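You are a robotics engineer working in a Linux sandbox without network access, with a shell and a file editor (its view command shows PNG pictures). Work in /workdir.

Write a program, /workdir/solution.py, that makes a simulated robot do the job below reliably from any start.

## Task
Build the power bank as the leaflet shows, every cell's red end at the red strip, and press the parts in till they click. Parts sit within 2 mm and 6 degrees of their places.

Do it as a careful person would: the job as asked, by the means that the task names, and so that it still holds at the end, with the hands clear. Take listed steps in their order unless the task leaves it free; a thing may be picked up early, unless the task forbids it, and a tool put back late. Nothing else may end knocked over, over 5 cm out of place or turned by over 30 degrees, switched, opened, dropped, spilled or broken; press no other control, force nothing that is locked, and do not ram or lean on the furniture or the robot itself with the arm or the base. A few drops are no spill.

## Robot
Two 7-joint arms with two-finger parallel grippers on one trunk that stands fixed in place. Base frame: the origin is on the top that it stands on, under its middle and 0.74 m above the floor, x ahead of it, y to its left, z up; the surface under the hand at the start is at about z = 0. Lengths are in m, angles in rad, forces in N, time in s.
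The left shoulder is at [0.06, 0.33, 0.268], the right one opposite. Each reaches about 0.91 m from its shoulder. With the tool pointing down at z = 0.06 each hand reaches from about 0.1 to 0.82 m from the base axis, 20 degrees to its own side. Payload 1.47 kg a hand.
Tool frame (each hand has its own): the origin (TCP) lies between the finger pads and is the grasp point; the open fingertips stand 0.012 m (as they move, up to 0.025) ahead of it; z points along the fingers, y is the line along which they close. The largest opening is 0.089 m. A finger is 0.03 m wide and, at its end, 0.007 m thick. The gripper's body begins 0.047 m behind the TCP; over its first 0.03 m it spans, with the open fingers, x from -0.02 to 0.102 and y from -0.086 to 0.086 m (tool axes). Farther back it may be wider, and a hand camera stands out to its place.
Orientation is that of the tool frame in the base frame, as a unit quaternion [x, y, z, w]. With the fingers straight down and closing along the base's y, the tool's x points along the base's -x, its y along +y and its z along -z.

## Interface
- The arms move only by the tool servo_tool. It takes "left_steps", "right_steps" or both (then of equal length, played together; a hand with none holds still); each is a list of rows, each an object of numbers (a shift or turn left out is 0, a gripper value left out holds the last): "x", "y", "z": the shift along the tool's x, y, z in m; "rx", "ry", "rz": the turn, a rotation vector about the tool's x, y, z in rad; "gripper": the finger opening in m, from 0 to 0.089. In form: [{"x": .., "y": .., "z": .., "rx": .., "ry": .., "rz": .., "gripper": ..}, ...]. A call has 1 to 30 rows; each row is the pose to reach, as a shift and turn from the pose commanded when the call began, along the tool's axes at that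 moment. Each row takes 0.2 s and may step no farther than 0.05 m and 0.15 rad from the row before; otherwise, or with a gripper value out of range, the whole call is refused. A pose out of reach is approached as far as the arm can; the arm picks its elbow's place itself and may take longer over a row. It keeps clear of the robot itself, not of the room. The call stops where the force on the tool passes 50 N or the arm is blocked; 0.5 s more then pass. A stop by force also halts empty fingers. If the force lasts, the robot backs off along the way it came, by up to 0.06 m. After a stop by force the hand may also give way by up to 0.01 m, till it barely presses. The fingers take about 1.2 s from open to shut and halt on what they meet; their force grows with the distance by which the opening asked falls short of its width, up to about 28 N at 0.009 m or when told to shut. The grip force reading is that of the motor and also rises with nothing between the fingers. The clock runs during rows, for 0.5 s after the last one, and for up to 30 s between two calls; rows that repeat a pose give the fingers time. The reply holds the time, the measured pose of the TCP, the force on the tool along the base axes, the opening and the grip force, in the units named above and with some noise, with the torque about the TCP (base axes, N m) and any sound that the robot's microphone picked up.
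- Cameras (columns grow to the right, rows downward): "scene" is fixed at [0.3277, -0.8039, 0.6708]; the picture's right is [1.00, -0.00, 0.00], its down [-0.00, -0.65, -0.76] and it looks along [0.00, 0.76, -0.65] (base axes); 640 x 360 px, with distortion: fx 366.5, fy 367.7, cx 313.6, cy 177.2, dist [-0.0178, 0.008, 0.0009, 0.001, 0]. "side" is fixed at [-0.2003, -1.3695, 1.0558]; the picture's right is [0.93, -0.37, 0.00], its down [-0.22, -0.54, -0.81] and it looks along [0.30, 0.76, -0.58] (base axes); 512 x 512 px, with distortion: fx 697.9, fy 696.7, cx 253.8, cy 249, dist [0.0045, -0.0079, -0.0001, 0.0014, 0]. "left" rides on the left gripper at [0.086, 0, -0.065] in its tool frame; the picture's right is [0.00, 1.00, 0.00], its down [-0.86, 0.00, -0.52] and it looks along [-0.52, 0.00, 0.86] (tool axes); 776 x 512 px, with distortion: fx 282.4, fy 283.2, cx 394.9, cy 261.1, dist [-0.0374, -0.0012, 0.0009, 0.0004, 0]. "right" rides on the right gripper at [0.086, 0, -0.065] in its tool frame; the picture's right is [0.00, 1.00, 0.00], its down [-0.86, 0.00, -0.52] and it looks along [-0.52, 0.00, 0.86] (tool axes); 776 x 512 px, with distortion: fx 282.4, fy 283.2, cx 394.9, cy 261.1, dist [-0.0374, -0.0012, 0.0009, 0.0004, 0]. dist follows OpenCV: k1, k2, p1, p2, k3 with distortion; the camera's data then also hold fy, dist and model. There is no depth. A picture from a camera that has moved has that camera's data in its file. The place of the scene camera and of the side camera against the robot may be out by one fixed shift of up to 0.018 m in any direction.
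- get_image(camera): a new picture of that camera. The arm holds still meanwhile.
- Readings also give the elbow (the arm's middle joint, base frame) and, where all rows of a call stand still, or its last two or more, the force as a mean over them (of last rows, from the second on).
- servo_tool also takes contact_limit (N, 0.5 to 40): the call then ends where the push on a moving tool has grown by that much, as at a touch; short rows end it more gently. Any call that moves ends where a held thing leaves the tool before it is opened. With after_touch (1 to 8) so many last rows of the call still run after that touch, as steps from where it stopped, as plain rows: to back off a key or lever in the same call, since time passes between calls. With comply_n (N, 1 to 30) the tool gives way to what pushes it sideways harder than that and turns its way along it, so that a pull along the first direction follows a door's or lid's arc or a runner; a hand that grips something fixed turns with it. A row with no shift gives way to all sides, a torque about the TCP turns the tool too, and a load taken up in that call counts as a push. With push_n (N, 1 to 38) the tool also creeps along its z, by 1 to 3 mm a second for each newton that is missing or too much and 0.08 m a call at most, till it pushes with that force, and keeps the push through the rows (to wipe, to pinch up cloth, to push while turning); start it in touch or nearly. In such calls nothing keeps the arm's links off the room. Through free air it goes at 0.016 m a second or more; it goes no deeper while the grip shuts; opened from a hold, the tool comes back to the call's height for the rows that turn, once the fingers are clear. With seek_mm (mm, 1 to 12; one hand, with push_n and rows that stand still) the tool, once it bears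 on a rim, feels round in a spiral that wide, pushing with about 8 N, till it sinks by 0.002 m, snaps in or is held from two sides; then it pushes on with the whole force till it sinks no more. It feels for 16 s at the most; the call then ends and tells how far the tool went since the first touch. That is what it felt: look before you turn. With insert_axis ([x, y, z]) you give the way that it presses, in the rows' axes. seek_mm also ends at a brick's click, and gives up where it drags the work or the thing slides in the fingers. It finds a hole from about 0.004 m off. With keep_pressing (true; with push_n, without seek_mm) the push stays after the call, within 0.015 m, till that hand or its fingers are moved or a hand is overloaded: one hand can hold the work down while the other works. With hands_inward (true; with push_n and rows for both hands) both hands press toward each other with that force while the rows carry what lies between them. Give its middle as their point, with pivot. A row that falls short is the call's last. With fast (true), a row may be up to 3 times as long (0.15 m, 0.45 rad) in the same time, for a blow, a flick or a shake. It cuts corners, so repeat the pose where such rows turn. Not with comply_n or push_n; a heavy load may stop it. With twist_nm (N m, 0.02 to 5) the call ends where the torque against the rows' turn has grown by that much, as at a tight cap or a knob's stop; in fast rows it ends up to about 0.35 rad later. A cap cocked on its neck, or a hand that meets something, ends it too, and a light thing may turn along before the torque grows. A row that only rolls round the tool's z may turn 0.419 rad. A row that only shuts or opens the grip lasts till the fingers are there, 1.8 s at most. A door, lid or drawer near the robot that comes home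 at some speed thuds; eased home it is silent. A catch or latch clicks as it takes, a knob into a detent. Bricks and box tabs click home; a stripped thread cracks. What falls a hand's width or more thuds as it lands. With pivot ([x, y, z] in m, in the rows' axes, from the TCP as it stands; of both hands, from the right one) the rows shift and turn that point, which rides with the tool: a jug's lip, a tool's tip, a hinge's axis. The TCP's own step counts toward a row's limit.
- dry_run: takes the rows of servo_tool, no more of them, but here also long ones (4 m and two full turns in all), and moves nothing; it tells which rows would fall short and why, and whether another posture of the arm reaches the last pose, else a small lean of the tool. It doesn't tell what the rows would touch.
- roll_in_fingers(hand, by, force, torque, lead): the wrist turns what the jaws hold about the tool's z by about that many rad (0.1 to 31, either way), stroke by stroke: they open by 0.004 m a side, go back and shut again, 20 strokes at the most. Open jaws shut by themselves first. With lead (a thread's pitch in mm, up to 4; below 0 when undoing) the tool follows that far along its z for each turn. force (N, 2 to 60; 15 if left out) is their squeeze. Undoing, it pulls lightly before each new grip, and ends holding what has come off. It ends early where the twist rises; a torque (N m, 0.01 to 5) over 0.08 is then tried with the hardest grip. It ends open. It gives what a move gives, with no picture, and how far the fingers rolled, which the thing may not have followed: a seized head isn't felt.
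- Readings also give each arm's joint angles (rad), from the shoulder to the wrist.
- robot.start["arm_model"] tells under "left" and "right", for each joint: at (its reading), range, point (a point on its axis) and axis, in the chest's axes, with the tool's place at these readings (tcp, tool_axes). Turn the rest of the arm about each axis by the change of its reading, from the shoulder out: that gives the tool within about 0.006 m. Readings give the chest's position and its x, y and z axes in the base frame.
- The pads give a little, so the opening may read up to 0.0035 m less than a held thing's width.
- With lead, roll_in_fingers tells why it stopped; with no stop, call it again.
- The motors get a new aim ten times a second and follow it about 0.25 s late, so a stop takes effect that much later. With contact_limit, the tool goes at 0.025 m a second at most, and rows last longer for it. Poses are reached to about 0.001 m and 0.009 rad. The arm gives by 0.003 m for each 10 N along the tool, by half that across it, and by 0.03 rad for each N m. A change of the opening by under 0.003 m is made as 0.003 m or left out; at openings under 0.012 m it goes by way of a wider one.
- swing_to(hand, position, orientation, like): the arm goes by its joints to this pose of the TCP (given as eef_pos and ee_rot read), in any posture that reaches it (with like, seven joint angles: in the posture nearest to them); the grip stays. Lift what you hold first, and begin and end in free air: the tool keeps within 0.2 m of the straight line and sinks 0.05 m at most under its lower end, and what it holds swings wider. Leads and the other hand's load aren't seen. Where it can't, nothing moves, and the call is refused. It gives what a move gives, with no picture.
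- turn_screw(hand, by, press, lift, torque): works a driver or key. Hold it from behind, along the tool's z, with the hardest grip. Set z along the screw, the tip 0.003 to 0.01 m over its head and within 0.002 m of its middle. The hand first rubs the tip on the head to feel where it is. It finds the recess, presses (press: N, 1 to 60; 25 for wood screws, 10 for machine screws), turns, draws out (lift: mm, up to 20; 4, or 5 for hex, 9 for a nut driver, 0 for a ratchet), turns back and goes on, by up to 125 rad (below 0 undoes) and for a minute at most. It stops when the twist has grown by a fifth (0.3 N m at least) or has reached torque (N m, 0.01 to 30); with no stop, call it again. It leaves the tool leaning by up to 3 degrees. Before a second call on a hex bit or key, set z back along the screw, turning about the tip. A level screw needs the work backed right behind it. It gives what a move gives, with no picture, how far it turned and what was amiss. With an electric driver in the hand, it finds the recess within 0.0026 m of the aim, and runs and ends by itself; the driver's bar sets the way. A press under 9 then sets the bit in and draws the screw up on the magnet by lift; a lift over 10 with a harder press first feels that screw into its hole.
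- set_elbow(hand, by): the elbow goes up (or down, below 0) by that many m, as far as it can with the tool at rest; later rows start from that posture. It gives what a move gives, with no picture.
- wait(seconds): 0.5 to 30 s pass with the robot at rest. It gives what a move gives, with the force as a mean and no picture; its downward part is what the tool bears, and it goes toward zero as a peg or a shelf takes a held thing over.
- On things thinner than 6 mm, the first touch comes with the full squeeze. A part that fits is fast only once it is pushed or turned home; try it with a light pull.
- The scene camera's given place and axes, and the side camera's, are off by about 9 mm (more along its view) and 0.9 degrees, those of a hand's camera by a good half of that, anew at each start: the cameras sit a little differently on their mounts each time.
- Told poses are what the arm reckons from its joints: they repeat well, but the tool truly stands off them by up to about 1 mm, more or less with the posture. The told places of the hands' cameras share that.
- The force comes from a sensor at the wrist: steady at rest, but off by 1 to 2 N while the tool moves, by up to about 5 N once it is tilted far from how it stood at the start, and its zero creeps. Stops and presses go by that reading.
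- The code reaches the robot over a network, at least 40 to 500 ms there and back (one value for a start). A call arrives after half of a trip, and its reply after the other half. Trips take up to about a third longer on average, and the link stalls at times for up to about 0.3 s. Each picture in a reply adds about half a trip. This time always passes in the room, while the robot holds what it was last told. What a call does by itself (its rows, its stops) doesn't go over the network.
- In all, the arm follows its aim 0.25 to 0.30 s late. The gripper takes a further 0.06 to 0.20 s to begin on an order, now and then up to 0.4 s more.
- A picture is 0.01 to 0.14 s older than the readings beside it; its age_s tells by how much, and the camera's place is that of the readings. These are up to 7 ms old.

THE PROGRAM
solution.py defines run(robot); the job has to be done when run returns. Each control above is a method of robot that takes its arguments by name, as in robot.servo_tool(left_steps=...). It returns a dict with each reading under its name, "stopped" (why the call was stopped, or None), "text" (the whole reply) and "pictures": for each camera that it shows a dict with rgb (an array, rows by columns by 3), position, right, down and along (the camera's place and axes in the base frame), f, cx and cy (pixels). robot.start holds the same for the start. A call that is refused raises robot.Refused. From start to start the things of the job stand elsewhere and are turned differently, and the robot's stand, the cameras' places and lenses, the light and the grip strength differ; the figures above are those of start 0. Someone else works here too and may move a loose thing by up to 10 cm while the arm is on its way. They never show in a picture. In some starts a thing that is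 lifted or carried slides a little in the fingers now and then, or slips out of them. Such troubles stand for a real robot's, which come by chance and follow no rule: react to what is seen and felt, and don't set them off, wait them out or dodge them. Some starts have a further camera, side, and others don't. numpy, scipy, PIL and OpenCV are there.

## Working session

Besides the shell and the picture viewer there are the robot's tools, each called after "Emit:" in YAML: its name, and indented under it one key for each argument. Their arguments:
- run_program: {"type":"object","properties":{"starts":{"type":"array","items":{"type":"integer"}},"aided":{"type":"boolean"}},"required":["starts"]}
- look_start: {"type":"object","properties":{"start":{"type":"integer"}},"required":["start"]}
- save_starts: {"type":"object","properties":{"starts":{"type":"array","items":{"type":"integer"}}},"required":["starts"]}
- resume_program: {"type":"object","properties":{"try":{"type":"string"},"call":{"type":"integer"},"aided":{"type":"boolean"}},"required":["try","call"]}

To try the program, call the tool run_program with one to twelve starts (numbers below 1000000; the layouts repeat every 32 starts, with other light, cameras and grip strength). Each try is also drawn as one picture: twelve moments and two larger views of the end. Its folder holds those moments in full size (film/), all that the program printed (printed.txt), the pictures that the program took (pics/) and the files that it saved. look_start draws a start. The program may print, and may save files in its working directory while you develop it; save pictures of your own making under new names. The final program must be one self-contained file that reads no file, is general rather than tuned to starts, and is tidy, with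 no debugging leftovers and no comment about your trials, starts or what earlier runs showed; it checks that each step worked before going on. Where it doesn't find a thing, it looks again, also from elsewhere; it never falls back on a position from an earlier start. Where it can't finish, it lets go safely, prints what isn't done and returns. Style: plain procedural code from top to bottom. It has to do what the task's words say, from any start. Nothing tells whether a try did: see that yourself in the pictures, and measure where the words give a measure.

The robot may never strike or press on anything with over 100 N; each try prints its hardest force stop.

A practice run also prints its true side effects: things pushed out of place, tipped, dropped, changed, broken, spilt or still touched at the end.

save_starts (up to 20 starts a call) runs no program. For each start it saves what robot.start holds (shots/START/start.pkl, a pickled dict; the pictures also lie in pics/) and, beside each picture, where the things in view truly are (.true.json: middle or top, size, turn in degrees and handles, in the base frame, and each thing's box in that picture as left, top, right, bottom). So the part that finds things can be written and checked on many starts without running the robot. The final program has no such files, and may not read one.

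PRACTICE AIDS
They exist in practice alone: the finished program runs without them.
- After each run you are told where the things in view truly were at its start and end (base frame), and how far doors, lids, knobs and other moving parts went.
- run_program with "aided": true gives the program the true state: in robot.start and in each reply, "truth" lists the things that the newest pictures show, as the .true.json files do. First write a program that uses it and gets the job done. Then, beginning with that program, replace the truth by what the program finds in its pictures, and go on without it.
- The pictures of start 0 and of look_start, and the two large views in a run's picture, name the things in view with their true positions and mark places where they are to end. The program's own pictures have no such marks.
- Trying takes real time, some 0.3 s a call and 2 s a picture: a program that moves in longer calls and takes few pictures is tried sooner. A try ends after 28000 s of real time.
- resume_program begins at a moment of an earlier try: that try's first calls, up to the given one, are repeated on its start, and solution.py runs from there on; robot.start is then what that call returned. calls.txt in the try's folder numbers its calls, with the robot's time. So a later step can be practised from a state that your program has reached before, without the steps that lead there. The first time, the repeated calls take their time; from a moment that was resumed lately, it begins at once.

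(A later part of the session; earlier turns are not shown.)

View /workdir/v/m1.png

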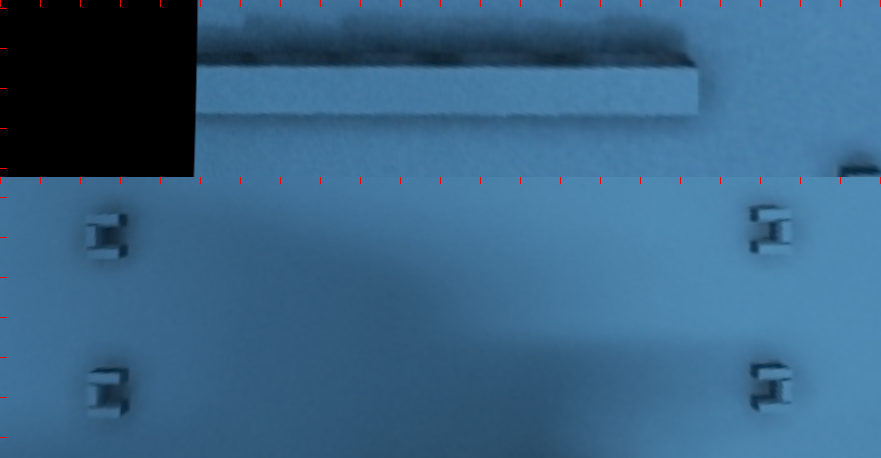

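```bash
cd /workdir; cat mkd.sh; wc -l src/*; cat src/a_head.py src/k_things.py src/b_arm.py
```

```text
#!/bin/bash
/workdir/mk.sh a_head.py k_things.py b_arm.py c_see.py d_case.py e_fit.py e_loc.py f_look.py g_plan.py h_work.py y_dbg.py "$@"
    73 src/a_head.py
   189 src/b_arm.py
   154 src/c_see.py
    71 src/d_case.py
   103 src/e_fit.py
   181 src/e_loc.py
   121 src/f_look.py
   211 src/g_plan.py
   345 src/h_work.py
   127 src/k_things.py
    30 src/t_data.py
    26 src/t_drop.py
    29 src/t_map.py
    13 src/t_res.py
    12 src/t_survey.py
    10 src/t_sw.py
    36 src/t_x.py
    67 src/y_dbg.py
  1798 total
"""Builds the power bank kit, guided by the two hand cameras.

Poses are 4 x 4 matrices in the base frame; lengths are in metres unless a name says mm.
"""
import itertools

import cv2
import numpy as np
from scipy.optimize import least_squares
from scipy.spatial.transform import Rotation

MM = 0.001
HANDS = ("left", "right")
SHOULDER = {"left": np.array([0.06, 0.33]), "right": np.array([0.06, -0.33])}
OUTER_SIDE = {"left": 1, "right": -1}
TRAVEL_HEIGHT = 0.11
CARRY_HEIGHT = 0.056

# What the program has learnt so far: readings, camera corrections, places of things.
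world = {}


# ---------------------------------------------------------------- poses

def wrap(angle):
    return (angle + np.pi) % (2 * np.pi) - np.pi


def pose(place=(0, 0, 0), turn=(0, 0, 0)):
    result = np.eye(4)
    result[:3, :3] = Rotation.from_rotvec(turn).as_matrix()
    result[:3, 3] = place
    return result


def flat(x, y, z, yaw):
    return pose((x, y, z), (0, 0, yaw))


def pointing_down(x, y, z, heading):
    """The tool with its fingers down and its camera toward the heading."""
    return flat(x, y, z, heading) @ np.diag([1.0, -1.0, -1.0, 1.0])


def raised(frame, by):
    return pose((0, 0, by)) @ frame


def yaw_of(frame):
    return np.arctan2(frame[1, 0], frame[0, 0])


def turn_of(frame):
    return Rotation.from_matrix(frame[:3, :3]).as_rotvec()


def apply(frame, points):
    return np.asarray(points, float) @ frame[:3, :3].T + frame[:3, 3]


def inverse(frame):
    return np.linalg.inv(frame)


def corners(xs, ys, zs):
    return np.array([(x, y, z) for x in xs for y in ys for z in zs], float)


def distance(first, second):
    """How far apart two poses are; a turn counts as the way of a point 0.2 m from its axis."""
    return np.linalg.norm(np.r_[first[:3, 3] - second[:3, 3], 0.2 * turn_of(inverse(first) @ second)])


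# ---------------------------------------------------------------- the things

# Mixtures of red, green and blue in which a part stands out from what is round it.
TINTS = {"light": (1, 0, 0), "shade": (0, -1, 0), "red": (1, -1, 0), "orange": (1, 0, -1), "yellow": (0.5, 0.5, -1),
         "purple": (1, -0.6, 0), "green": (-0.3, 1, -0.7), "not orange": (-1, 0, 1)}
CELL_RADIUS = 9.2
ALONG_X, ALONG_Y = 0.0, np.pi / 2

# Each thing's frame lies in the middle of its top face (a cell's on its axis); all sizes are in mm.
#   half size, depth, peak: its extent round, below and above the frame;  heights: where the frame may lie at rest
#   top view: painted patches (paint, half size, centre), later ones on top, to be seen that far "below" the frame
#   rims: rectangles (tint, half size, centre) of its top face that hold more of the tint than their surroundings
#   body: painted boxes; the first gives its outline, later ones lie on top, the last has its most telling paint
#   least score, least likeness: how well its top view or its body has to match the pictures
#   alike: how many of ALIKE_TURNS leave its shape the same;  contacts: the side, along y, that has to face the cells
#   grips: (heading of the hand's camera, width, depth of the fingertips, height that they must keep in the case
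#           or None where they don't fit into it, drawback)
#   slack: how far it may stop short of where it is let go, and still be in its seat
THINGS = {
    "jig": {
        "half size": (126, 57), "heights": [13], "grain": 3, "least score": 0.2,
        "top view": [("wood", (126, 57), (0, 0)), ("dark", (110, 42), (0, 0))]},
    "cover": {
        "half size": (110, 42), "depth": 15.5, "peak": 21.5, "heights": [20], "grain": 3, "least score": 0.4,
        "top view": [("orange", (110, 42), (0, 0)), ("", (45, 10), (0, 0)), ("", (9, 13.5), (83.5, 0))],
        "rims": [("orange", (110, 42), (0, 0)), ("not orange", (8.9, 13.9), (83.5, 0))],
        "body": [("orange", (110, 42, 7.75), (0, 0, -7.75)), ("", (45, 16, 0), (0, 0, 0)), ("dark", (36, 7, 0), (0, 0, 21.5)),
                 ("not orange", (8, 13, 0), (83.5, 0, 0)), ("orange", (8, 13, 0), (-83.5, 0, 0))],
        "least likeness": 0.7, "grips": [(ALONG_X, 16, -7.5, 0, 0)], "slack": 2.8, "clicks": True},
    "bar": {
        "half size": (88, 9), "depth": 3, "heights": [17, 5], "grain": 2.5, "least score": 0.45,
        "top view": [("yellow", (88, 9), (0, 0))], "rims": [("yellow", (88, 9), (0, 0))],
        "body": [("yellow", (88, 9, 1.5), (0, 0, -1.5))], "least likeness": 0.7, "alike": 4,
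        "grips": [(ALONG_X, 18, 3.5, 34, 0)], "clicks": True},
    "cell": {
        "half size": (9.2, 32.5), "depth": 9.2, "peak": 8.7, "heights": [12], "grain": 2, "least score": 0.36,
        "top view": [("green", (9.2, 32.5), (0, 0)), ("red", (9.2, 4), (0, 28.5))],
        "body": [("green", (8.8, 32.5, 7), (0, 0, 0)), ("red", (8.8, 4, 7), (0, 28.5, 0)), ("green", (8.8, 24, 7), (0, -4, 0))],
        "least likeness": 0.66, "clicks": True,
        "grips": [(ALONG_X, 65, 3, 33.5, 0), (ALONG_Y, 18.4, 2, None, 0), (ALONG_Y, 18, -2.2, None, 2)]},
    "red strip": {
        "half size": (85, 2), "depth": 17, "heights": [21], "grain": 2, "least score": 0.2,
        "top view": [("red", (85, 2), (0, 0))], "rims": [("red", (85, 2), (0, 0))],
        "body": [("red", (85, 2, 8.5), (0, 0, -8.5))], "least likeness": 0.62, "alike": 4, "contacts": -1,
        "grips": [(ALONG_X, 4, 6, 30.5, 0)]},
    "plate": {
        "half size": (1.5, 29), "depth": 19, "heights": [23], "grain": 2, "least score": 0.2,
        "top view": [("orange", (3, 29), (0, 0))], "below": 8, "rims": [("orange", (1.5, 29), (0, 0))],
        "body": [("orange", (1.5, 29, 9.5), (0, 0, -9.5)), ("not orange", (1.5, 5.5, 2.4), (0, 13, -12.3)),
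                 ("not orange", (1.5, 5.5, 2.4), (0, -13, -12.3)), ("orange", (1.5, 29, 3), (0, 0, -3))],
        "least likeness": 0.68, "alike": 2, "grips": [(ALONG_Y, 3, 7, 31.5, 0)]},
    "key": {
        "half size": (10, 2), "depth": 19, "heights": [23], "grain": 1.5, "least score": 0.12,
        "top view": [("purple", (10, 3), (0, 0))], "below": 6, "rims": [("purple", (10, 2), (0, 0))],
        "body": [("purple", (10, 2, 9.5), (0, 0, -9.5))], "least likeness": 0.6, "alike": 8,
        "grips": [(ALONG_X, 4, 6, 31, 0)]},
    "board": {
        "half size": (14, 25), "depth": 8.5, "peak": 0.7, "heights": [22.5, 10], "grain": 1.5, "least score": 0.28,
        "top view": [("navy", (14, 25), (0, 0)), ("dark", (6, 16), (-7, 0)),
                     ("grey", (6.4, 6.5), (7.6, 12.9)), ("grey", (6.4, 6.5), (7.6, -12.9))],
        "rims": [("light", (6.4, 6.5), (7.6, 12.9)), ("light", (6.4, 6.5), (7.6, -12.9))],
        "body": [("navy", (14, 25, 0.8), (0, 0, -7.7)), ("", (6, 19, 2), (-7, 0, -5)),
                 ("grey", (6.4, 6.5, 3.5), (7.6, 12.9, -3.5)), ("grey", (6.4, 6.5, 3.5), (7.6, -12.9, -3.5)),
                 ("navy", (14, 2, 0), (0, 23, -6.9))],
        "least likeness": 0.52, "grips": [(ALONG_X, 39, 4.5, 0, 0), (ALONG_Y, 28, 7.5, None, 1)], "slack": 2.3, "clicks": True},
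    "display": {
        "half size": (9, 14), "depth": 8, "heights": [18, 10], "grain": 1.5, "least score": 0.3,
        "top view": [("grey", (9, 14), (0, 0)), ("green", (9, 2), (0, -12))],
        "rims": [("light", (9, 14), (0, 0)), ("shade", (7.5, 10.7), (0, 1.2)), ("green", (9, 2.3), (0, -11.8))],
        "body": [("grey", (9, 14, 4), (0, 0, -4)), ("dark", (7.5, 10.5, 0), (0, 1.2, 0)), ("green", (9, 2, 4), (0, -12, -4))],
        "least likeness": 0.62, "grips": [(ALONG_X, 28, 4, 0, 0), (ALONG_Y, 18, 4, None, 0)], "grip shift": 4,
        "slack": 1.6, "clicks": True},
    "white strip": {
        "half size": (85, 2), "depth": 17, "heights": [21], "grain": 2, "least score": 0.18,
        "top view": [("white", (85, 2), (0, 0))], "rims": [("light", (85, 2), (0, 0))],
        "body": [("white", (85, 2, 8.5), (0, 0, -8.5))], "least likeness": 0.66, "alike": 4, "contacts": 1,
        "grips": [(ALONG_X, 4, 6, 30.5, 0)]},
    "lens": {
        "half size": (10, 2), "depth": 19, "heights": [23], "grain": 1.5, "least score": 0.3,
        "top view": [("white", (10, 2), (0, 0))], "rims": [("light", (10, 2), (0, 0))],
        "body": [("white", (10, 2, 9.5), (0, 0, -9.5)), ("", (5.5, 2, 5.5), (0, 0, -9.5)), ("yellow", (1.4, 2, 1.4), (0, 0, -9.5))],
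        "least likeness": 0.64, "alike": 8, "grips": [(ALONG_X, 4, 6, 31, 0)]},
}
ALIKE_TURNS = [pose(turn=(0, quarters * np.pi / 2, 0)) @ flat(0, 0, 0, yaw) for quarters in (0, 2, 1, -1) for yaw in (0, np.pi)]

# The leaflet's steps: each part with the place of its frame in the case's frame, in mm.
BAYS = [-93.0 + 21.4 * k for k in range(8)]
STEPS = ([("red strip", (-18.1, 35.1, 32)), ("white strip", (-18.1, -35.1, 32)), ("board", (86, 0, 23.5)),
          ("display", (84, 0, 32)), ("plate", (105, 0, 34)), ("lens", (86, -37.5, 34)), ("key", (86, 37.5, 34))]
         + [("cell", (x, 0, 24)) for x in BAYS] + [("bar", (-18.1, 0, 36.5)), ("cover", (0, 0, 38.7))])

# The empty case in its jig, alike on both sides of its x axis: blocks (x from, x to, y from, y to, top) in mm.
CASE_BLOCKS = ([(-126, 126, 0, 57, 13), (-108, 108, 0, 40, 15), (-120, -92, 30, 51, 24), (92, 120, 30, 51, 24),
                (-108, 75, 37.5, 40, 30), (-108, -105, 0, 40, 30), (67.5, 70, 0, 40, 30), (-110, -104, 0, 13, 37),
                (66, 71, 0, 13, 37), (74, 78, 34, 41, 35), (94, 98, 34, 41, 35), (102, 108, 27, 32, 35)]
               + [(x + 9.7, x + 11.7, 0, 32, 25) for x in BAYS[:-1]])


def box_corners(name, place):
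    thing = THINGS[name]
    x, y = thing["half size"]
    return apply(place, corners((-x, x), (-y, y), (-thing["depth"], CELL_RADIUS * (name == "cell"))) * MM)


def upright(place):
    return place[2, 2] > np.cos(0.07)


def open_seats(name):
    seats = [pose(np.multiply(place, MM)) for part, place in STEPS if part == name]
    return [seat for seat in seats if not any(np.array_equal(seat, taken) for _, taken in world["built"])]


def forget(part):
    world["loose"] = [other for other in world["loose"] if other is not part]


def on_bench(points, margin):
    """The bench reaches 0.7 m to either side of the jig, and the leaflet stands behind that."""
    aside = np.abs(points[..., 1] - world["jig"][1][1, 3])
    return (aside < 0.7 - margin) & (points[..., 0] < world["front"] + 0.13 + 0.08 * (aside > 0.3) - margin)


def known_things():
    return world["loose"] + [(name, world["case"]["left"] @ seat) for name, seat in world["built"]]


# ---------------------------------------------------------------- arms

def other_hand(hand):
    return HANDS[hand == "left"]


def measured(hand):
    reply = world["reply"]
    return pose(reply[hand + "_eef_pos"], Rotation.from_quat(reply[hand + "_ee_rot"]).as_rotvec())


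def opening(hand):
    return world["reply"][hand + "_opening"]


def force_on(hand):
    return np.array(world["reply"][hand + "_wrist_force"])


def tip_reach(gap):
    """How far the fingertips stand ahead of the TCP at this opening."""
    return np.interp(gap / MM, [0, 8, 20, 30, 40, 60, 75, 89], [24.5, 25.3, 25.3, 25.1, 24.2, 21.2, 17.2, 12.2]) * MM


def rows_for(hand, poses, gap):
    back, rows, turn = inverse(world["aim"][hand]), [], np.zeros(3)
    for goal in poses:
        step = back @ goal
        short = turn_of(step)
        turn = short if np.linalg.norm(short - turn) < np.pi else short * (1 - 2 * np.pi / np.linalg.norm(short))
        rows.append(dict(zip(("x", "y", "z", "rx", "ry", "rz"), map(float, np.r_[step[:3, 3], turn]))))
        if gap is not None:
            rows[-1]["gripper"] = float(gap)
    return {hand + "_steps": rows}


def play(hand, poses, gap=None, **options):
    """Runs the tool through the poses; tells whether it arrived at the last one."""
    for first in range(0, len(poses), 30):
        chunk = poses[first:first + 30]
        reply = world["reply"] = world["robot"].servo_tool(**rows_for(hand, chunk, gap), **options)
        world["clicks"] += reply["text"].count("heard: snap")
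        goal, now = chunk[-1], measured(hand)
        miss = np.r_[now[:3, 3] - goal[:3, 3], turn_of(now @ inverse(goal))]
        # Rows count from the commanded pose: small misses are joint steps; large ones and stops have moved that pose.
        large = (np.abs(miss) > [1.5 * MM] * 3 + [0.015] * 3) | bool(reply["stopped"])
        taken = np.where(large, miss, 0.2 * miss)
        aim = pose(turn=taken[3:]) @ goal
        aim[:3, 3] = goal[:3, 3] + taken[:3]
        world["aim"][hand] = aim
        if opening(hand) > 1.5 * MM or "left the tool" in reply["text"]:
            world["last hold"][hand] = now
        note_move(hand, miss, reply, options)
        if reply["stopped"] or "out of reach" in reply["text"]:
            return False
    return True


def straight(start, goal, step=0.04):
    shift, turn = goal[:3, 3] - start[:3, 3], turn_of(inverse(start) @ goal)
    count = int(max(np.linalg.norm(shift) / step, np.linalg.norm(turn) / 0.13)) + 1
    return [pose(shift * k / count) @ start @ pose(turn=turn * k / count) for k in range(1, count + 1)]


def can_reach(hand, poses):
    few = poses[::-1][::len(poses) // 31 + 1][::-1]
    return "every row is in reach" in world["robot"].dry_run(**rows_for(hand, few, None))["text"]


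def move(hand, goal, step=0.04, gap=None, **options):
    return play(hand, straight(world["aim"][hand], goal, step), gap, **options)


def rise(hand, height, step=0.03):
    aim = world["aim"][hand]
    return aim[2, 3] > height - 0.004 or move(hand, raised(aim, height - aim[2, 3]), step)


def set_fingers(hand, gap):
    play(hand, [world["aim"][hand]], gap)
    return opening(hand)


def to_polar(hand, tool, posture):
    """Radius, bearing, height, heading against the bearing and lean of a tool pose, seen from the shoulder."""
    out = tool[:2, 3] - SHOULDER[hand]
    bearing = np.arctan2(out[1], out[0])
    axis = flat(0, 0, 0, -bearing)[:3, :3] @ tool[:3, 2]
    lean = np.cross([0, 0, -1], axis) / np.sinc(np.arccos(np.clip(-axis[2], -1, 1)) / np.pi)
    twist = yaw_of(pose(turn=-lean) @ flat(0, 0, 0, -bearing) @ tool)
    middle = -2.4 * posture
    return np.array([np.hypot(*out), bearing, tool[2, 3], middle + wrap(twist - middle), lean[0], lean[1]])


def from_polar(hand, radius, bearing, height, twist, lean_aside=0.0, lean_in=0.0):
    place = flat(*SHOULDER[hand], height, bearing) @ pose((radius, 0, 0), (lean_aside, lean_in, 0))
    return place @ pointing_down(0, 0, 0, twist)


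def suits(hand, tool, posture):
    """Posture 0 is the usual one; with the wrist flipped to either side (1, -1) the tool gets nearer the arm's foot."""
    radius, bearing, _, twist, _, lean_in = to_polar(hand, tool, posture)
    if posture == 0:
        return radius + 0.2 * min(lean_in, 0.1) >= 0.23 and abs(twist) <= 2.55
    return radius <= 0.48 and -4.85 <= twist * posture <= 0.15 and abs(bearing - 1.95 * posture) <= 2.6


def posture_for(hand, tools):
    side = 1 if to_polar(hand, tools[0], 0)[3] < 0 else -1
    for posture in (world["posture"][hand], 0, side, -side):
        if all(suits(hand, tool, posture) for tool in tools):
            return posture
    return None


def arc(hand, goal):
    """A way round the arm's own foot that keeps back from the leaflet while the tool turns."""
    start, front = world["aim"][hand], world["front"]
    inner = [pose((min(front - tool[0, 3], 0), 0, 0)) @ tool for tool in (start, goal)]
    first, last = (to_polar(hand, tool, world["posture"][hand]) for tool in inner)
    change = last - first
    length = np.linalg.norm([change[0], change[1] * max(first[0], last[0]), change[2]])
    turn = max(abs(change[1] + change[3]) + np.linalg.norm(change[4:]), abs(change[1]))
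    count = int(max(length / 0.034, turn / 0.12)) + 1
    poses = straight(start, inner[0], 0.03)
    for k in range(1, count + 1):
        point = first + change * k / count
        point[0] = min(point[0], (front - SHOULDER[hand][0]) / max(np.cos(point[1]), 0.1))
        poses += straight(poses[-1], from_polar(hand, *point), 0.045)
    return poses + straight(poses[-1], goal, 0.03)


def way_to(hand, goal):
    return straight(world["aim"][hand], goal, 0.03) if distance(world["aim"][hand], goal) < 0.11 else arc(hand, goal)


def swing(hand, tool, posture):
    _, bearing, _, twist, _, _ = to_polar(hand, tool, posture)
    if posture == 0:
        like = np.array([bearing, -0.5, 0, 2.4, 0, 1.0, -twist])
    else:
        like = np.array([bearing - 1.95 * posture, 0.37, 2.27 * posture, 2.05, 2.6 * posture, -0.89, -2.6 * posture - twist])
    like[::2] *= -OUTER_SIDE[hand]
    world["reply"] = world["robot"].swing_to(
        hand=hand, position=tool[:3, 3].tolist(), like=like.tolist(),
        orientation=Rotation.from_matrix(tool[:3, :3]).as_quat().tolist())
    world["aim"][hand], world["posture"][hand] = tool, posture
    note_swing(hand, like, tool)


def change_posture(hand, posture):
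    station = from_polar(hand, 0.40, 0.7 * OUTER_SIDE[hand], 0.30, 0.0, lean_in=-0.5)
    play(hand, arc(hand, station))
    if posture and world["posture"][hand]:
        swing(hand, station, 0)
    swing(hand, station, posture)


def park(hand):
    if not world["parked"][hand]:
        rise(hand, TRAVEL_HEIGHT)
        play(hand, arc(hand, from_polar(hand, 0.36, 1.45 * OUTER_SIDE[hand], 0.22, 0.0, lean_in=0.35)))
        world["parked"][hand] = True


def travel(hand, goal, gap=None, posture=None):
    """Takes the empty hand over the things on the table to a pose above them; tells whether it got there."""
    park(other_hand(hand))
    world["parked"][hand] = False
    if posture is None:
        posture = posture_for(hand, [goal]) or 0
    rise(hand, min(TRAVEL_HEIGHT, goal[2, 3]))
    if posture == world["posture"][hand] and can_reach(hand, way_to(hand, goal)):
        return play(hand, way_to(hand, goal), gap)
    rise(hand, TRAVEL_HEIGHT)
    change_posture(hand, posture)
    return can_reach(hand, arc(hand, goal)) and play(hand, arc(hand, goal), gap)


def start_up(robot):
    world.update({"robot": robot, "reply": robot.start, "clicks": 0, "front": 0.40, "located": None, "unmeasured": False,
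                  "mount": {hand: np.zeros(6) for hand in HANDS}})
    world.update({key: {} for key in ("aim", "posture", "parked", "case", "sighted", "last hold", "last place", "holds")})
    world.update({key: [] for key in ("loose", "built", "refused", "ruled out")})
    for hand in HANDS:
        swing(hand, from_polar(hand, 0.33, 0.3 * OUTER_SIDE[hand], 0.32, 0.0), 0)
        world["parked"][hand] = False
```

```bash
cd /workdir; cat src/c_see.py src/d_case.py src/e_fit.py
```

```text
# ---------------------------------------------------------------- pictures

# Hue and its tolerance in degrees, least and most saturation, least and most brightness against the table.
PAINTS = {
    "red": (355, 13, 0.33, 2, 0.15, 9),
    "orange": (18, 14, 0.3, 2, 0.2, 9),
    "wood": (32, 12, 0.2, 0.62, 0.2, 9),
    "yellow": (51, 11, 0.35, 2, 0.3, 9),
    "green": (147, 25, 0.25, 2, 0.2, 9),
    "purple": (265, 25, 0.38, 2, 0.15, 9),
    "navy": (226, 11, 0.35, 2, 0.1, 0.65),
    "white": (0, 999, -1, 0.35, 0.5, 9),
    "grey": (0, 999, -1, 0.32, 0.18, 9),
    "dark": (0, 999, -1, 0.4, -1, 0.6),
}


def share_of(paint, colours):
    """How much each pixel looks like the paint, from 0 to 1."""
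    middle, tolerance, *limits = PAINTS[paint]
    hue, saturation, brightness = cv2.split(cv2.cvtColor(colours, cv2.COLOR_RGB2HSV))
    margins = [(tolerance - np.abs((hue - middle + 180) % 360 - 180)) / (0.6 * tolerance),
               (saturation - limits[0]) / 0.15, (limits[1] - saturation) / 0.15,
               (brightness - limits[2]) / 0.15, (limits[3] - brightness) / 0.15]
    return np.clip(np.min(margins, axis=0) + 0.5, 0, 1)


def take_view(hand):
    picture = world["robot"].get_image(camera=hand)["pictures"][hand]
    told = np.eye(4)
    told[:3] = np.column_stack([picture[key] for key in ("right", "down", "along", "position")])
    return {"hand": hand, "rgb": picture["rgb"], "told": told, "tool": measured(hand), "gap": opening(hand),
            "focal": np.array([picture["f"], picture["fy"]]), "centre": np.array([picture["cx"], picture["cy"]]),
            "dist": np.array(picture["dist"], float)}


def colours_of(view):
    return view["rgb"].astype(np.float32) / world["table colour"][view["hand"]]


def camera_of(view):
    mount = world["mount"][view["hand"]]
    return view["told"] @ pose(mount[:3], mount[3:])


def project(view, points, camera=None):
    local = apply(inverse(camera_of(view) if camera is None else camera), points)
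    x, y = (np.clip(local[..., k] / np.maximum(local[..., 2], 1e-4), -1.8, 1.8) for k in (0, 1))
    k1, k2, p1, p2, k3 = view["dist"]
    square = x * x + y * y
    gain = 1 + square * (k1 + square * (k2 + square * k3))
    bent = np.stack([x * gain + 2 * p1 * x * y + p2 * (square + 2 * x * x),
                     y * gain + 2 * p2 * x * y + p1 * (square + 2 * y * y)], -1)
    return bent * view["focal"] + view["centre"]


def sample(image, pixels):
    return cv2.remap(image, pixels.astype(np.float32), None, cv2.INTER_LINEAR)


def blot(mask, view, points):
    cv2.fillConvexPoly(mask, cv2.convexHull(np.round(project(view, points)).astype(np.int32)), 0)


def unhidden(view, margin=1.5 * MM):
    """1 where the picture shows the room, 0 where it shows the gripper."""
    mask = np.ones(view["rgb"].shape[:2], np.float32)
    inner, tip, wide = view["gap"] / 2 - margin, tip_reach(view["gap"]) + margin, 0.015 + margin
    for side in (-1, 1):
        outer = inner + 2 * margin
        finger = np.r_[corners((-wide, wide), (side * inner, side * (outer + 0.008)), [tip]),
                       corners((-wide, wide), (side * inner, side * (outer + 0.014)), [tip - 0.04])]
        knuckle = corners((-wide, wide), (side * inner, side * (outer + 0.03)), (tip - 0.036, tip - 0.07))
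        blot(mask, view, apply(view["tool"], finger))
        blot(mask, view, apply(view["tool"], knuckle))
    blot(mask, view, apply(view["tool"], corners([0.03], (-0.07, 0, 0.07), (-0.044 + margin, -0.07))))
    return mask


def grid(frame, half_size, step):
    xs, ys = (np.arange(-round(half / step), round(half / step) + 1) * step for half in half_size)
    return apply(frame, np.stack([*np.meshgrid(xs, ys), np.zeros((len(ys), len(xs)))], -1))


def table_colour(views):
    """The table is grey and fills most of the working area: that gives a camera's colour cast and brightness."""
    points = grid(flat(0.28, 0, 0, 0), (0.2, 0.5), 0.008)
    pixels = [sample(view["rgb"], project(view, points))[sample(unhidden(view, 0.008), project(view, points)) > 0.9]
              for view in views]
    logs = np.log(np.concatenate(pixels) + 1.0)
    logs = logs[logs.min(1) > np.log(45)]
    tint = logs - logs.mean(1, keepdims=True)
    cast = np.zeros(3)
    for tolerance in (0.25, 0.12, 0.06):
        near = np.abs(tint - cast).max(1) < tolerance
        cast = np.median(tint[near], axis=0)
    return np.exp(cast + np.median(logs[near].mean(1))).astype(np.float32)


def paint_maps(views, points, paints):
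    """The share of each paint at the points, as a mean over the views that counts near and steep ones most."""
    sums, total = np.zeros((len(paints), *points.shape[:2]), np.float32), 1e-3
    for view in views:
        pixels, offset = project(view, points), camera_of(view)[:3, 3] - points
        weight = sample(unhidden(view, 0.004), pixels) * (offset[..., 2] / (offset ** 2).sum(-1)) ** 2
        colours = sample(colours_of(view), pixels)
        sums += [weight * share_of(paint, colours) for paint in paints]
        total = total + weight
    return (sums / total).astype(np.float32)


def top_view_kernel(thing, paint, yaw, extent):
    """Weights that give the paint's mean share on the thing, turned by the yaw, less its share round it."""
    local = grid(flat(0, 0, 0, -yaw), (extent, extent), thing["grain"] * MM)[..., :2] / MM
    box = lambda half, centre: np.clip((half - np.abs(local - centre)) / thing["grain"] + 0.5, 0, 1).prod(-1)
    shape = np.zeros(local.shape[:2])
    for patch_paint, half, centre in thing["top view"]:
        shape += box(half, centre) * ((patch_paint == paint) - shape)
    rest = box(np.add(thing["half size"], 8), 0) - shape
    thin = min(thing["half size"]) < 3
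    return (shape / shape.sum() - (1.8 if thin else 1) * rest / rest.sum()).astype(np.float32)


def find(name, views, middle, half_size, count=1, taken=(), yaws=None):
    """Slides and turns the thing's top view over an area; gives its likeliest poses outside the things already taken."""
    thing = THINGS[name]
    step, extent = thing["grain"] * MM, (np.hypot(*thing["half size"]) + 12) * MM
    paints = sorted({patch[0] for patch in thing["top view"]} & set(PAINTS))
    points = grid(flat(*middle, 0, 0), np.add(half_size, extent), step)
    if yaws is None:
        yaws = np.linspace(0, 2 * np.pi, 8 * int(np.clip(0.5 * extent / step, 4, 15)), endpoint=False)
        yaws = yaws[:len(yaws) // 2] if "alike" in thing else yaws
    best, best_rest = np.full(points.shape[:2], -9.0), np.zeros((*points.shape[:2], 2))
    for height in thing["heights"]:
        maps = paint_maps(views, points + (0, 0, (height - thing.get("below", 0)) * MM), paints)
        for yaw in yaws:
            score = np.mean([cv2.filter2D(shares, -1, top_view_kernel(thing, paint, yaw, extent), borderType=cv2.BORDER_CONSTANT)
                             for paint, shares in zip(paints, maps)], axis=0)
            best_rest[score > best] = height * MM, yaw
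            best = np.maximum(best, score)
    best[(np.abs(points[..., :2] - middle) > half_size).any(-1)] = -9
    found, taken = [], list(taken)
    while len(found) < count:
        for other, place in taken:
            best[(np.abs(apply(inverse(place), points)[..., :2]) / MM < np.add(THINGS[other]["half size"], 6)).all(-1)] = -9
        at = np.unravel_index(best.argmax(), best.shape)
        if best[at] < thing["least score"]:
            break
        found.append(flat(*points[at][:2], *best_rest[at]))
        note_score(name, best[at], found[-1])
        taken = [(name, found[-1])]
    return found


# ---------------------------------------------------------------- the case

# Printed marks on the case's floor and the screws of its jig, in mm in the case's frame.
MARKS = ([("plus", x, 22, 14.3) for x in BAYS] + [("minus", x, -22, 14.3) for x in BAYS]
         + [("screw", x, y, 12.3) for x in (-60, 60) for y in (-51, 51)])
MARK_PLACES = np.array([mark[1:] for mark in MARKS]) * MM


def sight_marks(view, case, reach, clear):
    """Looks for the marks near where this pose of the case has them; gives their numbers and pixels."""
    step = 0.4 * MM
    plane = raised(case, 0.015)
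    points = grid(plane, (0.125, 0.08), step)
    pixels = project(view, points)
    logs, seen = np.log(sample(colours_of(view), pixels) + 0.06), sample(clear, pixels)
    x, y = np.abs(grid(np.eye(4), (5.6 * MM, 5.6 * MM), step)[..., :2] / MM).transpose(2, 0, 1)
    stroke = np.clip(np.minimum(4.1 - x, 1.1 - y) / 0.4 + 0.5, 0, 1)
    looks = {"plus": (logs[..., 0] - logs[..., 1], np.maximum(stroke, stroke.T)),
             "minus": (logs.mean(-1), stroke[6:-6]),
             "screw": (logs[..., 2], np.clip((3.5 - np.hypot(x, y)) / 0.4 + 0.5, 0, 1))}
    matches = {}
    for kind, (channel, shape) in looks.items():
        shape = cv2.GaussianBlur(shape.astype(np.float32), (0, 0), 1.0)
        match = np.nan_to_num(cv2.matchTemplate(channel, shape, cv2.TM_CCOEFF_NORMED))
        match = np.pad(match, [(size // 2, size // 2) for size in shape.shape])
        matches[kind] = np.clip(match, 0, 1) * (cv2.erode(seen, np.ones((21, 21))) > 0.9)
    eye = apply(inverse(plane), camera_of(view)[:3, 3])
    rays = MARK_PLACES - [0, 0, 0.015] - eye
    expected = np.round((eye - rays * eye[2] / rays[:, 2:])[:, 1::-1] / step).astype(int) + np.array(seen.shape) // 2
    window = lambda image, at, half: image[at[0] - half:at[0] + half + 1, at[1] - half:at[1] + half + 1]
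    peak = lambda image: np.array(np.unravel_index(image.argmax(), image.shape)) - image.shape[0] // 2
    votes = {kind: cv2.dilate(match ** 4, np.ones((7, 7))) + 0.1 * match ** 4 for kind, match in matches.items()}
    expected += peak(sum(window(votes[mark[0]], at, int(reach / step)) for mark, at in zip(MARKS, expected)))
    numbers, places = [], []
    for number, (mark, at) in enumerate(zip(MARKS, expected)):
        near = window(matches[mark[0]], at + peak(window(matches[mark[0]], at, 7)), 1)
        if near[1, 1] > 0.78 and near[1, 1] == near.max() and near.min() > 0:
            at = at + peak(window(matches[mark[0]], at, 7))
            fine = [0.5 * (a - c) / (a - 2 * b + c - 1e-9) for a, b, c in (near[1], near[:, 1])]
            numbers.append(number)
            places.append(points[at[0], at[1]] + plane[:3, :2] @ fine * step)
    return numbers, project(view, np.reshape(places, (-1, 3)))


def fit_case(view, case, reach, clear=None):
    """The pose of the case as this one view has it, and the marks that agree with it."""
    clear = unhidden(view) if clear is None else clear
    numbers, pixels = sight_marks(view, case, reach, clear)
    moved = lambda change: case @ pose(change[:3], change[3:])
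    misses = lambda change: project(view, apply(moved(change), MARK_PLACES[numbers])) - pixels
    doubt = np.array([2, 2, 0.12, 0.4, 0.4, 2.5]) * reach
    change = least_squares(lambda x: np.r_[misses(x).ravel() / 0.3, x / doubt], np.zeros(6), loss="soft_l1", x_scale=doubt).x
    good = np.linalg.norm(misses(change), axis=1) < 1.2
    return moved(change), np.array(numbers, int)[good], pixels[good]


def calibrate(hand, sightings, case):
    """Solves for the camera's true place on its mount and for the case; each view may be a little off besides."""
    def misses(x):
        places, result = apply(flat(x[6], x[7], 0, x[8]), MARK_PLACES), [x[:3] / 0.01, x[3:6] / 0.01]
        for (view, numbers, pixels), slack in zip(sightings, x[9:].reshape(-1, 6)):
            camera = view["told"] @ pose(x[:3] + slack[:3], x[3:6] + slack[3:])
            result += [(project(view, places[numbers], camera) - pixels).ravel() / 0.2, slack[:3] / 0.0004, slack[3:] / 0.001]
        return np.concatenate(result)

    first = np.r_[world["mount"][hand], case[:2, 3], yaw_of(case), np.zeros(6 * len(sightings))]
    x = least_squares(misses, first, loss="soft_l1", x_scale=MM).x
    world["mount"][hand] = x[:6]
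    return flat(x[6], x[7], 0, x[8])


# ---------------------------------------------------------------- fine places of the parts

def cell_edges(eye):
    """A cell's flanks as seen from the eye, its far end and the border of its red end."""
    toward = np.arctan2(eye[0], eye[2])
    spread = np.arccos(min(CELL_RADIUS / np.hypot(eye[0], eye[2]), 1))
    outward = lambda angle: np.array([np.sin(angle), 0, np.cos(angle)])
    edges = [("green", CELL_RADIUS * outward(toward + side * spread) + (0, y, 0), outward(toward + side * spread))
             for side in (-1, 1) for y in np.linspace(-29, 21, 14)]
    for angle in toward + np.linspace(-0.8, 0.8, 6):
        edges.append(("red", CELL_RADIUS * outward(angle) + (0, 24.1, 0), (0, -1, 0)))
        edges.append(("green", CELL_RADIUS * outward(angle) + (0, -32.5, 0), (0, -1, 0)))
    return edges


def rim_edges(name):
    edges = []
    for tint, half, centre in THINGS[name]["rims"]:
        for axis in (0, 1):
            along = half[1 - axis] - min(1.5, 0.5 * half[1 - axis])
            for side in (-1, 1):
                for offset in np.linspace(-along, along, int(np.clip(along, 4, 14))):
                    point, normal = np.r_[centre, 0.0], np.zeros(3)
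                    point[axis] += side * half[axis]
                    point[1 - axis] += offset
                    normal[axis] = side
                    edges.append((tint, point, normal))
    return edges


def contrast(colours, tints, pixels, normals):
    """How much more of its tint each edge point has a pixel inside than a pixel outside."""
    inside, outside = (sample(colours, pixels + side * normals) for side in (-1, 1))
    return ((inside - outside) * tints).sum(-1) / ((inside + outside).mean(-1) + 0.25)


def fit_edges(name, views, guess, frame, search, doubt, margin=1.5 * MM):
    """Moves the part from the guess till its edges lie on those in the views.

    search and doubt give, for shifts and turns about the frame's axes, how far to try and how far the guess
    may be off. Gives the pose and the share of the edge points in sight that agree with it.
    """
    moved = lambda change: frame @ pose(change[:3], change[3:6]) @ inverse(frame) @ guess
    seen = []
    for view in views:
        eye = apply(inverse(guess), camera_of(view)[:3, 3]) / MM
        tints, points, normals = zip(*(cell_edges(eye) if name == "cell" else rim_edges(name)))
        points, normals = np.array(points) * MM, np.array(normals, float)
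        pixels, ahead = (project(view, apply(guess, points + shift * normals)) for shift in (0, MM))
        along = np.cross(normals, [0, 0, 1]) if name != "cell" else np.where(normals[:, 1:2] == 0, [0, 1, 0], np.cross(points, [0, 1, 0]) * 100)
        tangent = project(view, apply(guess, points + MM * along)) - pixels
        across = tangent[:, ::-1] * [1, -1] / np.linalg.norm(tangent, axis=1, keepdims=True)
        across *= np.sign((across * (ahead - pixels)).sum(1, keepdims=True))
        clear = sample(unhidden(view, margin), pixels[None])[0] > 0.99
        if clear.any():
            colours = cv2.GaussianBlur(colours_of(view), (0, 0), 0.6)
            seen.append((view, colours, np.array([TINTS[tint] for tint in tints])[clear], points[clear], across[clear]))
    if not seen:
        return guess, 0.0

    lever = max(THINGS[name]["half size"]) * MM
    steps = [0.8 * MM] * 3 + [0.8 * MM / lever] * 3
    ranges = [np.arange(-int(span / step), int(span / step) + 1) * step for span, step in zip(search, steps)]
    changes = np.stack(np.meshgrid(*ranges), -1).reshape(-1, 6)
    turns = Rotation.from_rotvec(changes[:, 3:]).as_matrix()
    score = -0.02 * ((changes / np.maximum(doubt, search)) ** 2).sum(1)
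    for view, colours, tints, points, across in seen:
        tried = apply(inverse(frame) @ guess, points) @ turns.transpose(0, 2, 1) + changes[:, None, :3]
        score += np.tanh(contrast(colours, tints, project(view, apply(frame, tried)), 1.3 * across) / 0.2).sum(1) / 3
    change = changes[score.argmax()]

    # Further unknowns: how far blur moves all edges outward, and a shift of each view but the last,
    # as the arm's own errors change with its pose.
    offsets = np.arange(-3, 3.01, 0.25)
    unknowns = np.r_[change, np.zeros(1 + 3 * len(seen))]
    scale = np.r_[doubt, 1.0, np.full(3 * len(seen) - 3, 0.15 * MM), np.full(3, 1e-6)]
    edge_pixels = lambda x: [project(view, apply(moved(x), points) + slack)
                             for (view, _, _, points, _), slack in zip(seen, x[7:].reshape(-1, 3))]
    for _ in range(2):
        targets = []
        for pixels, (_, colours, tints, _, across) in zip(edge_pixels(unknowns), seen):
            profile = contrast(colours, tints, pixels + offsets[:, None, None] * across, across)
            strength = profile.max(0)
            crest = np.maximum(profile - 0.7 * strength, 0) + 1e-9
            sharp = (strength > 0.04) & (np.abs(offsets[profile.argmax(0)]) < 3)
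            targets.append(((pixels * across).sum(1) + offsets @ crest / crest.sum(0), sharp))
        misses = lambda x: np.concatenate([((pixels * sight[4]).sum(1) + x[6] - target)[sharp]
                                           for pixels, sight, (target, sharp) in zip(edge_pixels(x), seen, targets)])
        unknowns = least_squares(lambda x: np.r_[misses(x) / 1.2, x / scale], unknowns, loss="soft_l1", x_scale=scale).x
    note_fit(name, seen, targets, moved(unknowns))
    return moved(unknowns), (np.abs(misses(unknowns)) < 1.3).sum() / sum(len(sharp) for _, sharp in targets)


def fit_resting(name, views, guess, heights):
    half_size, loosely = THINGS[name]["half size"], name in ("cell", "cover")
    tilt, lengthwise = 0.015 if loosely else 0.003, (16 if half_size[0] > 80 else 6) * MM
    search = [lengthwise, 6 * MM, 0, 0, 0, 3 / max(half_size)]
    doubt = np.array([lengthwise, 6 * MM, (3 if loosely else 1.5) * MM, tilt, 1e-4 if name == "cell" else tilt, 0.2])
    guesses = [flat(*guess[:2, 3], height * MM, yaw_of(guess)) for height in heights]
    place, support = max((fit_edges(name, views, guess, guess, search, doubt) for guess in guesses), key=lambda fit: fit[1])
    return flat(*place[:3, 3], yaw_of(place)), support
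```

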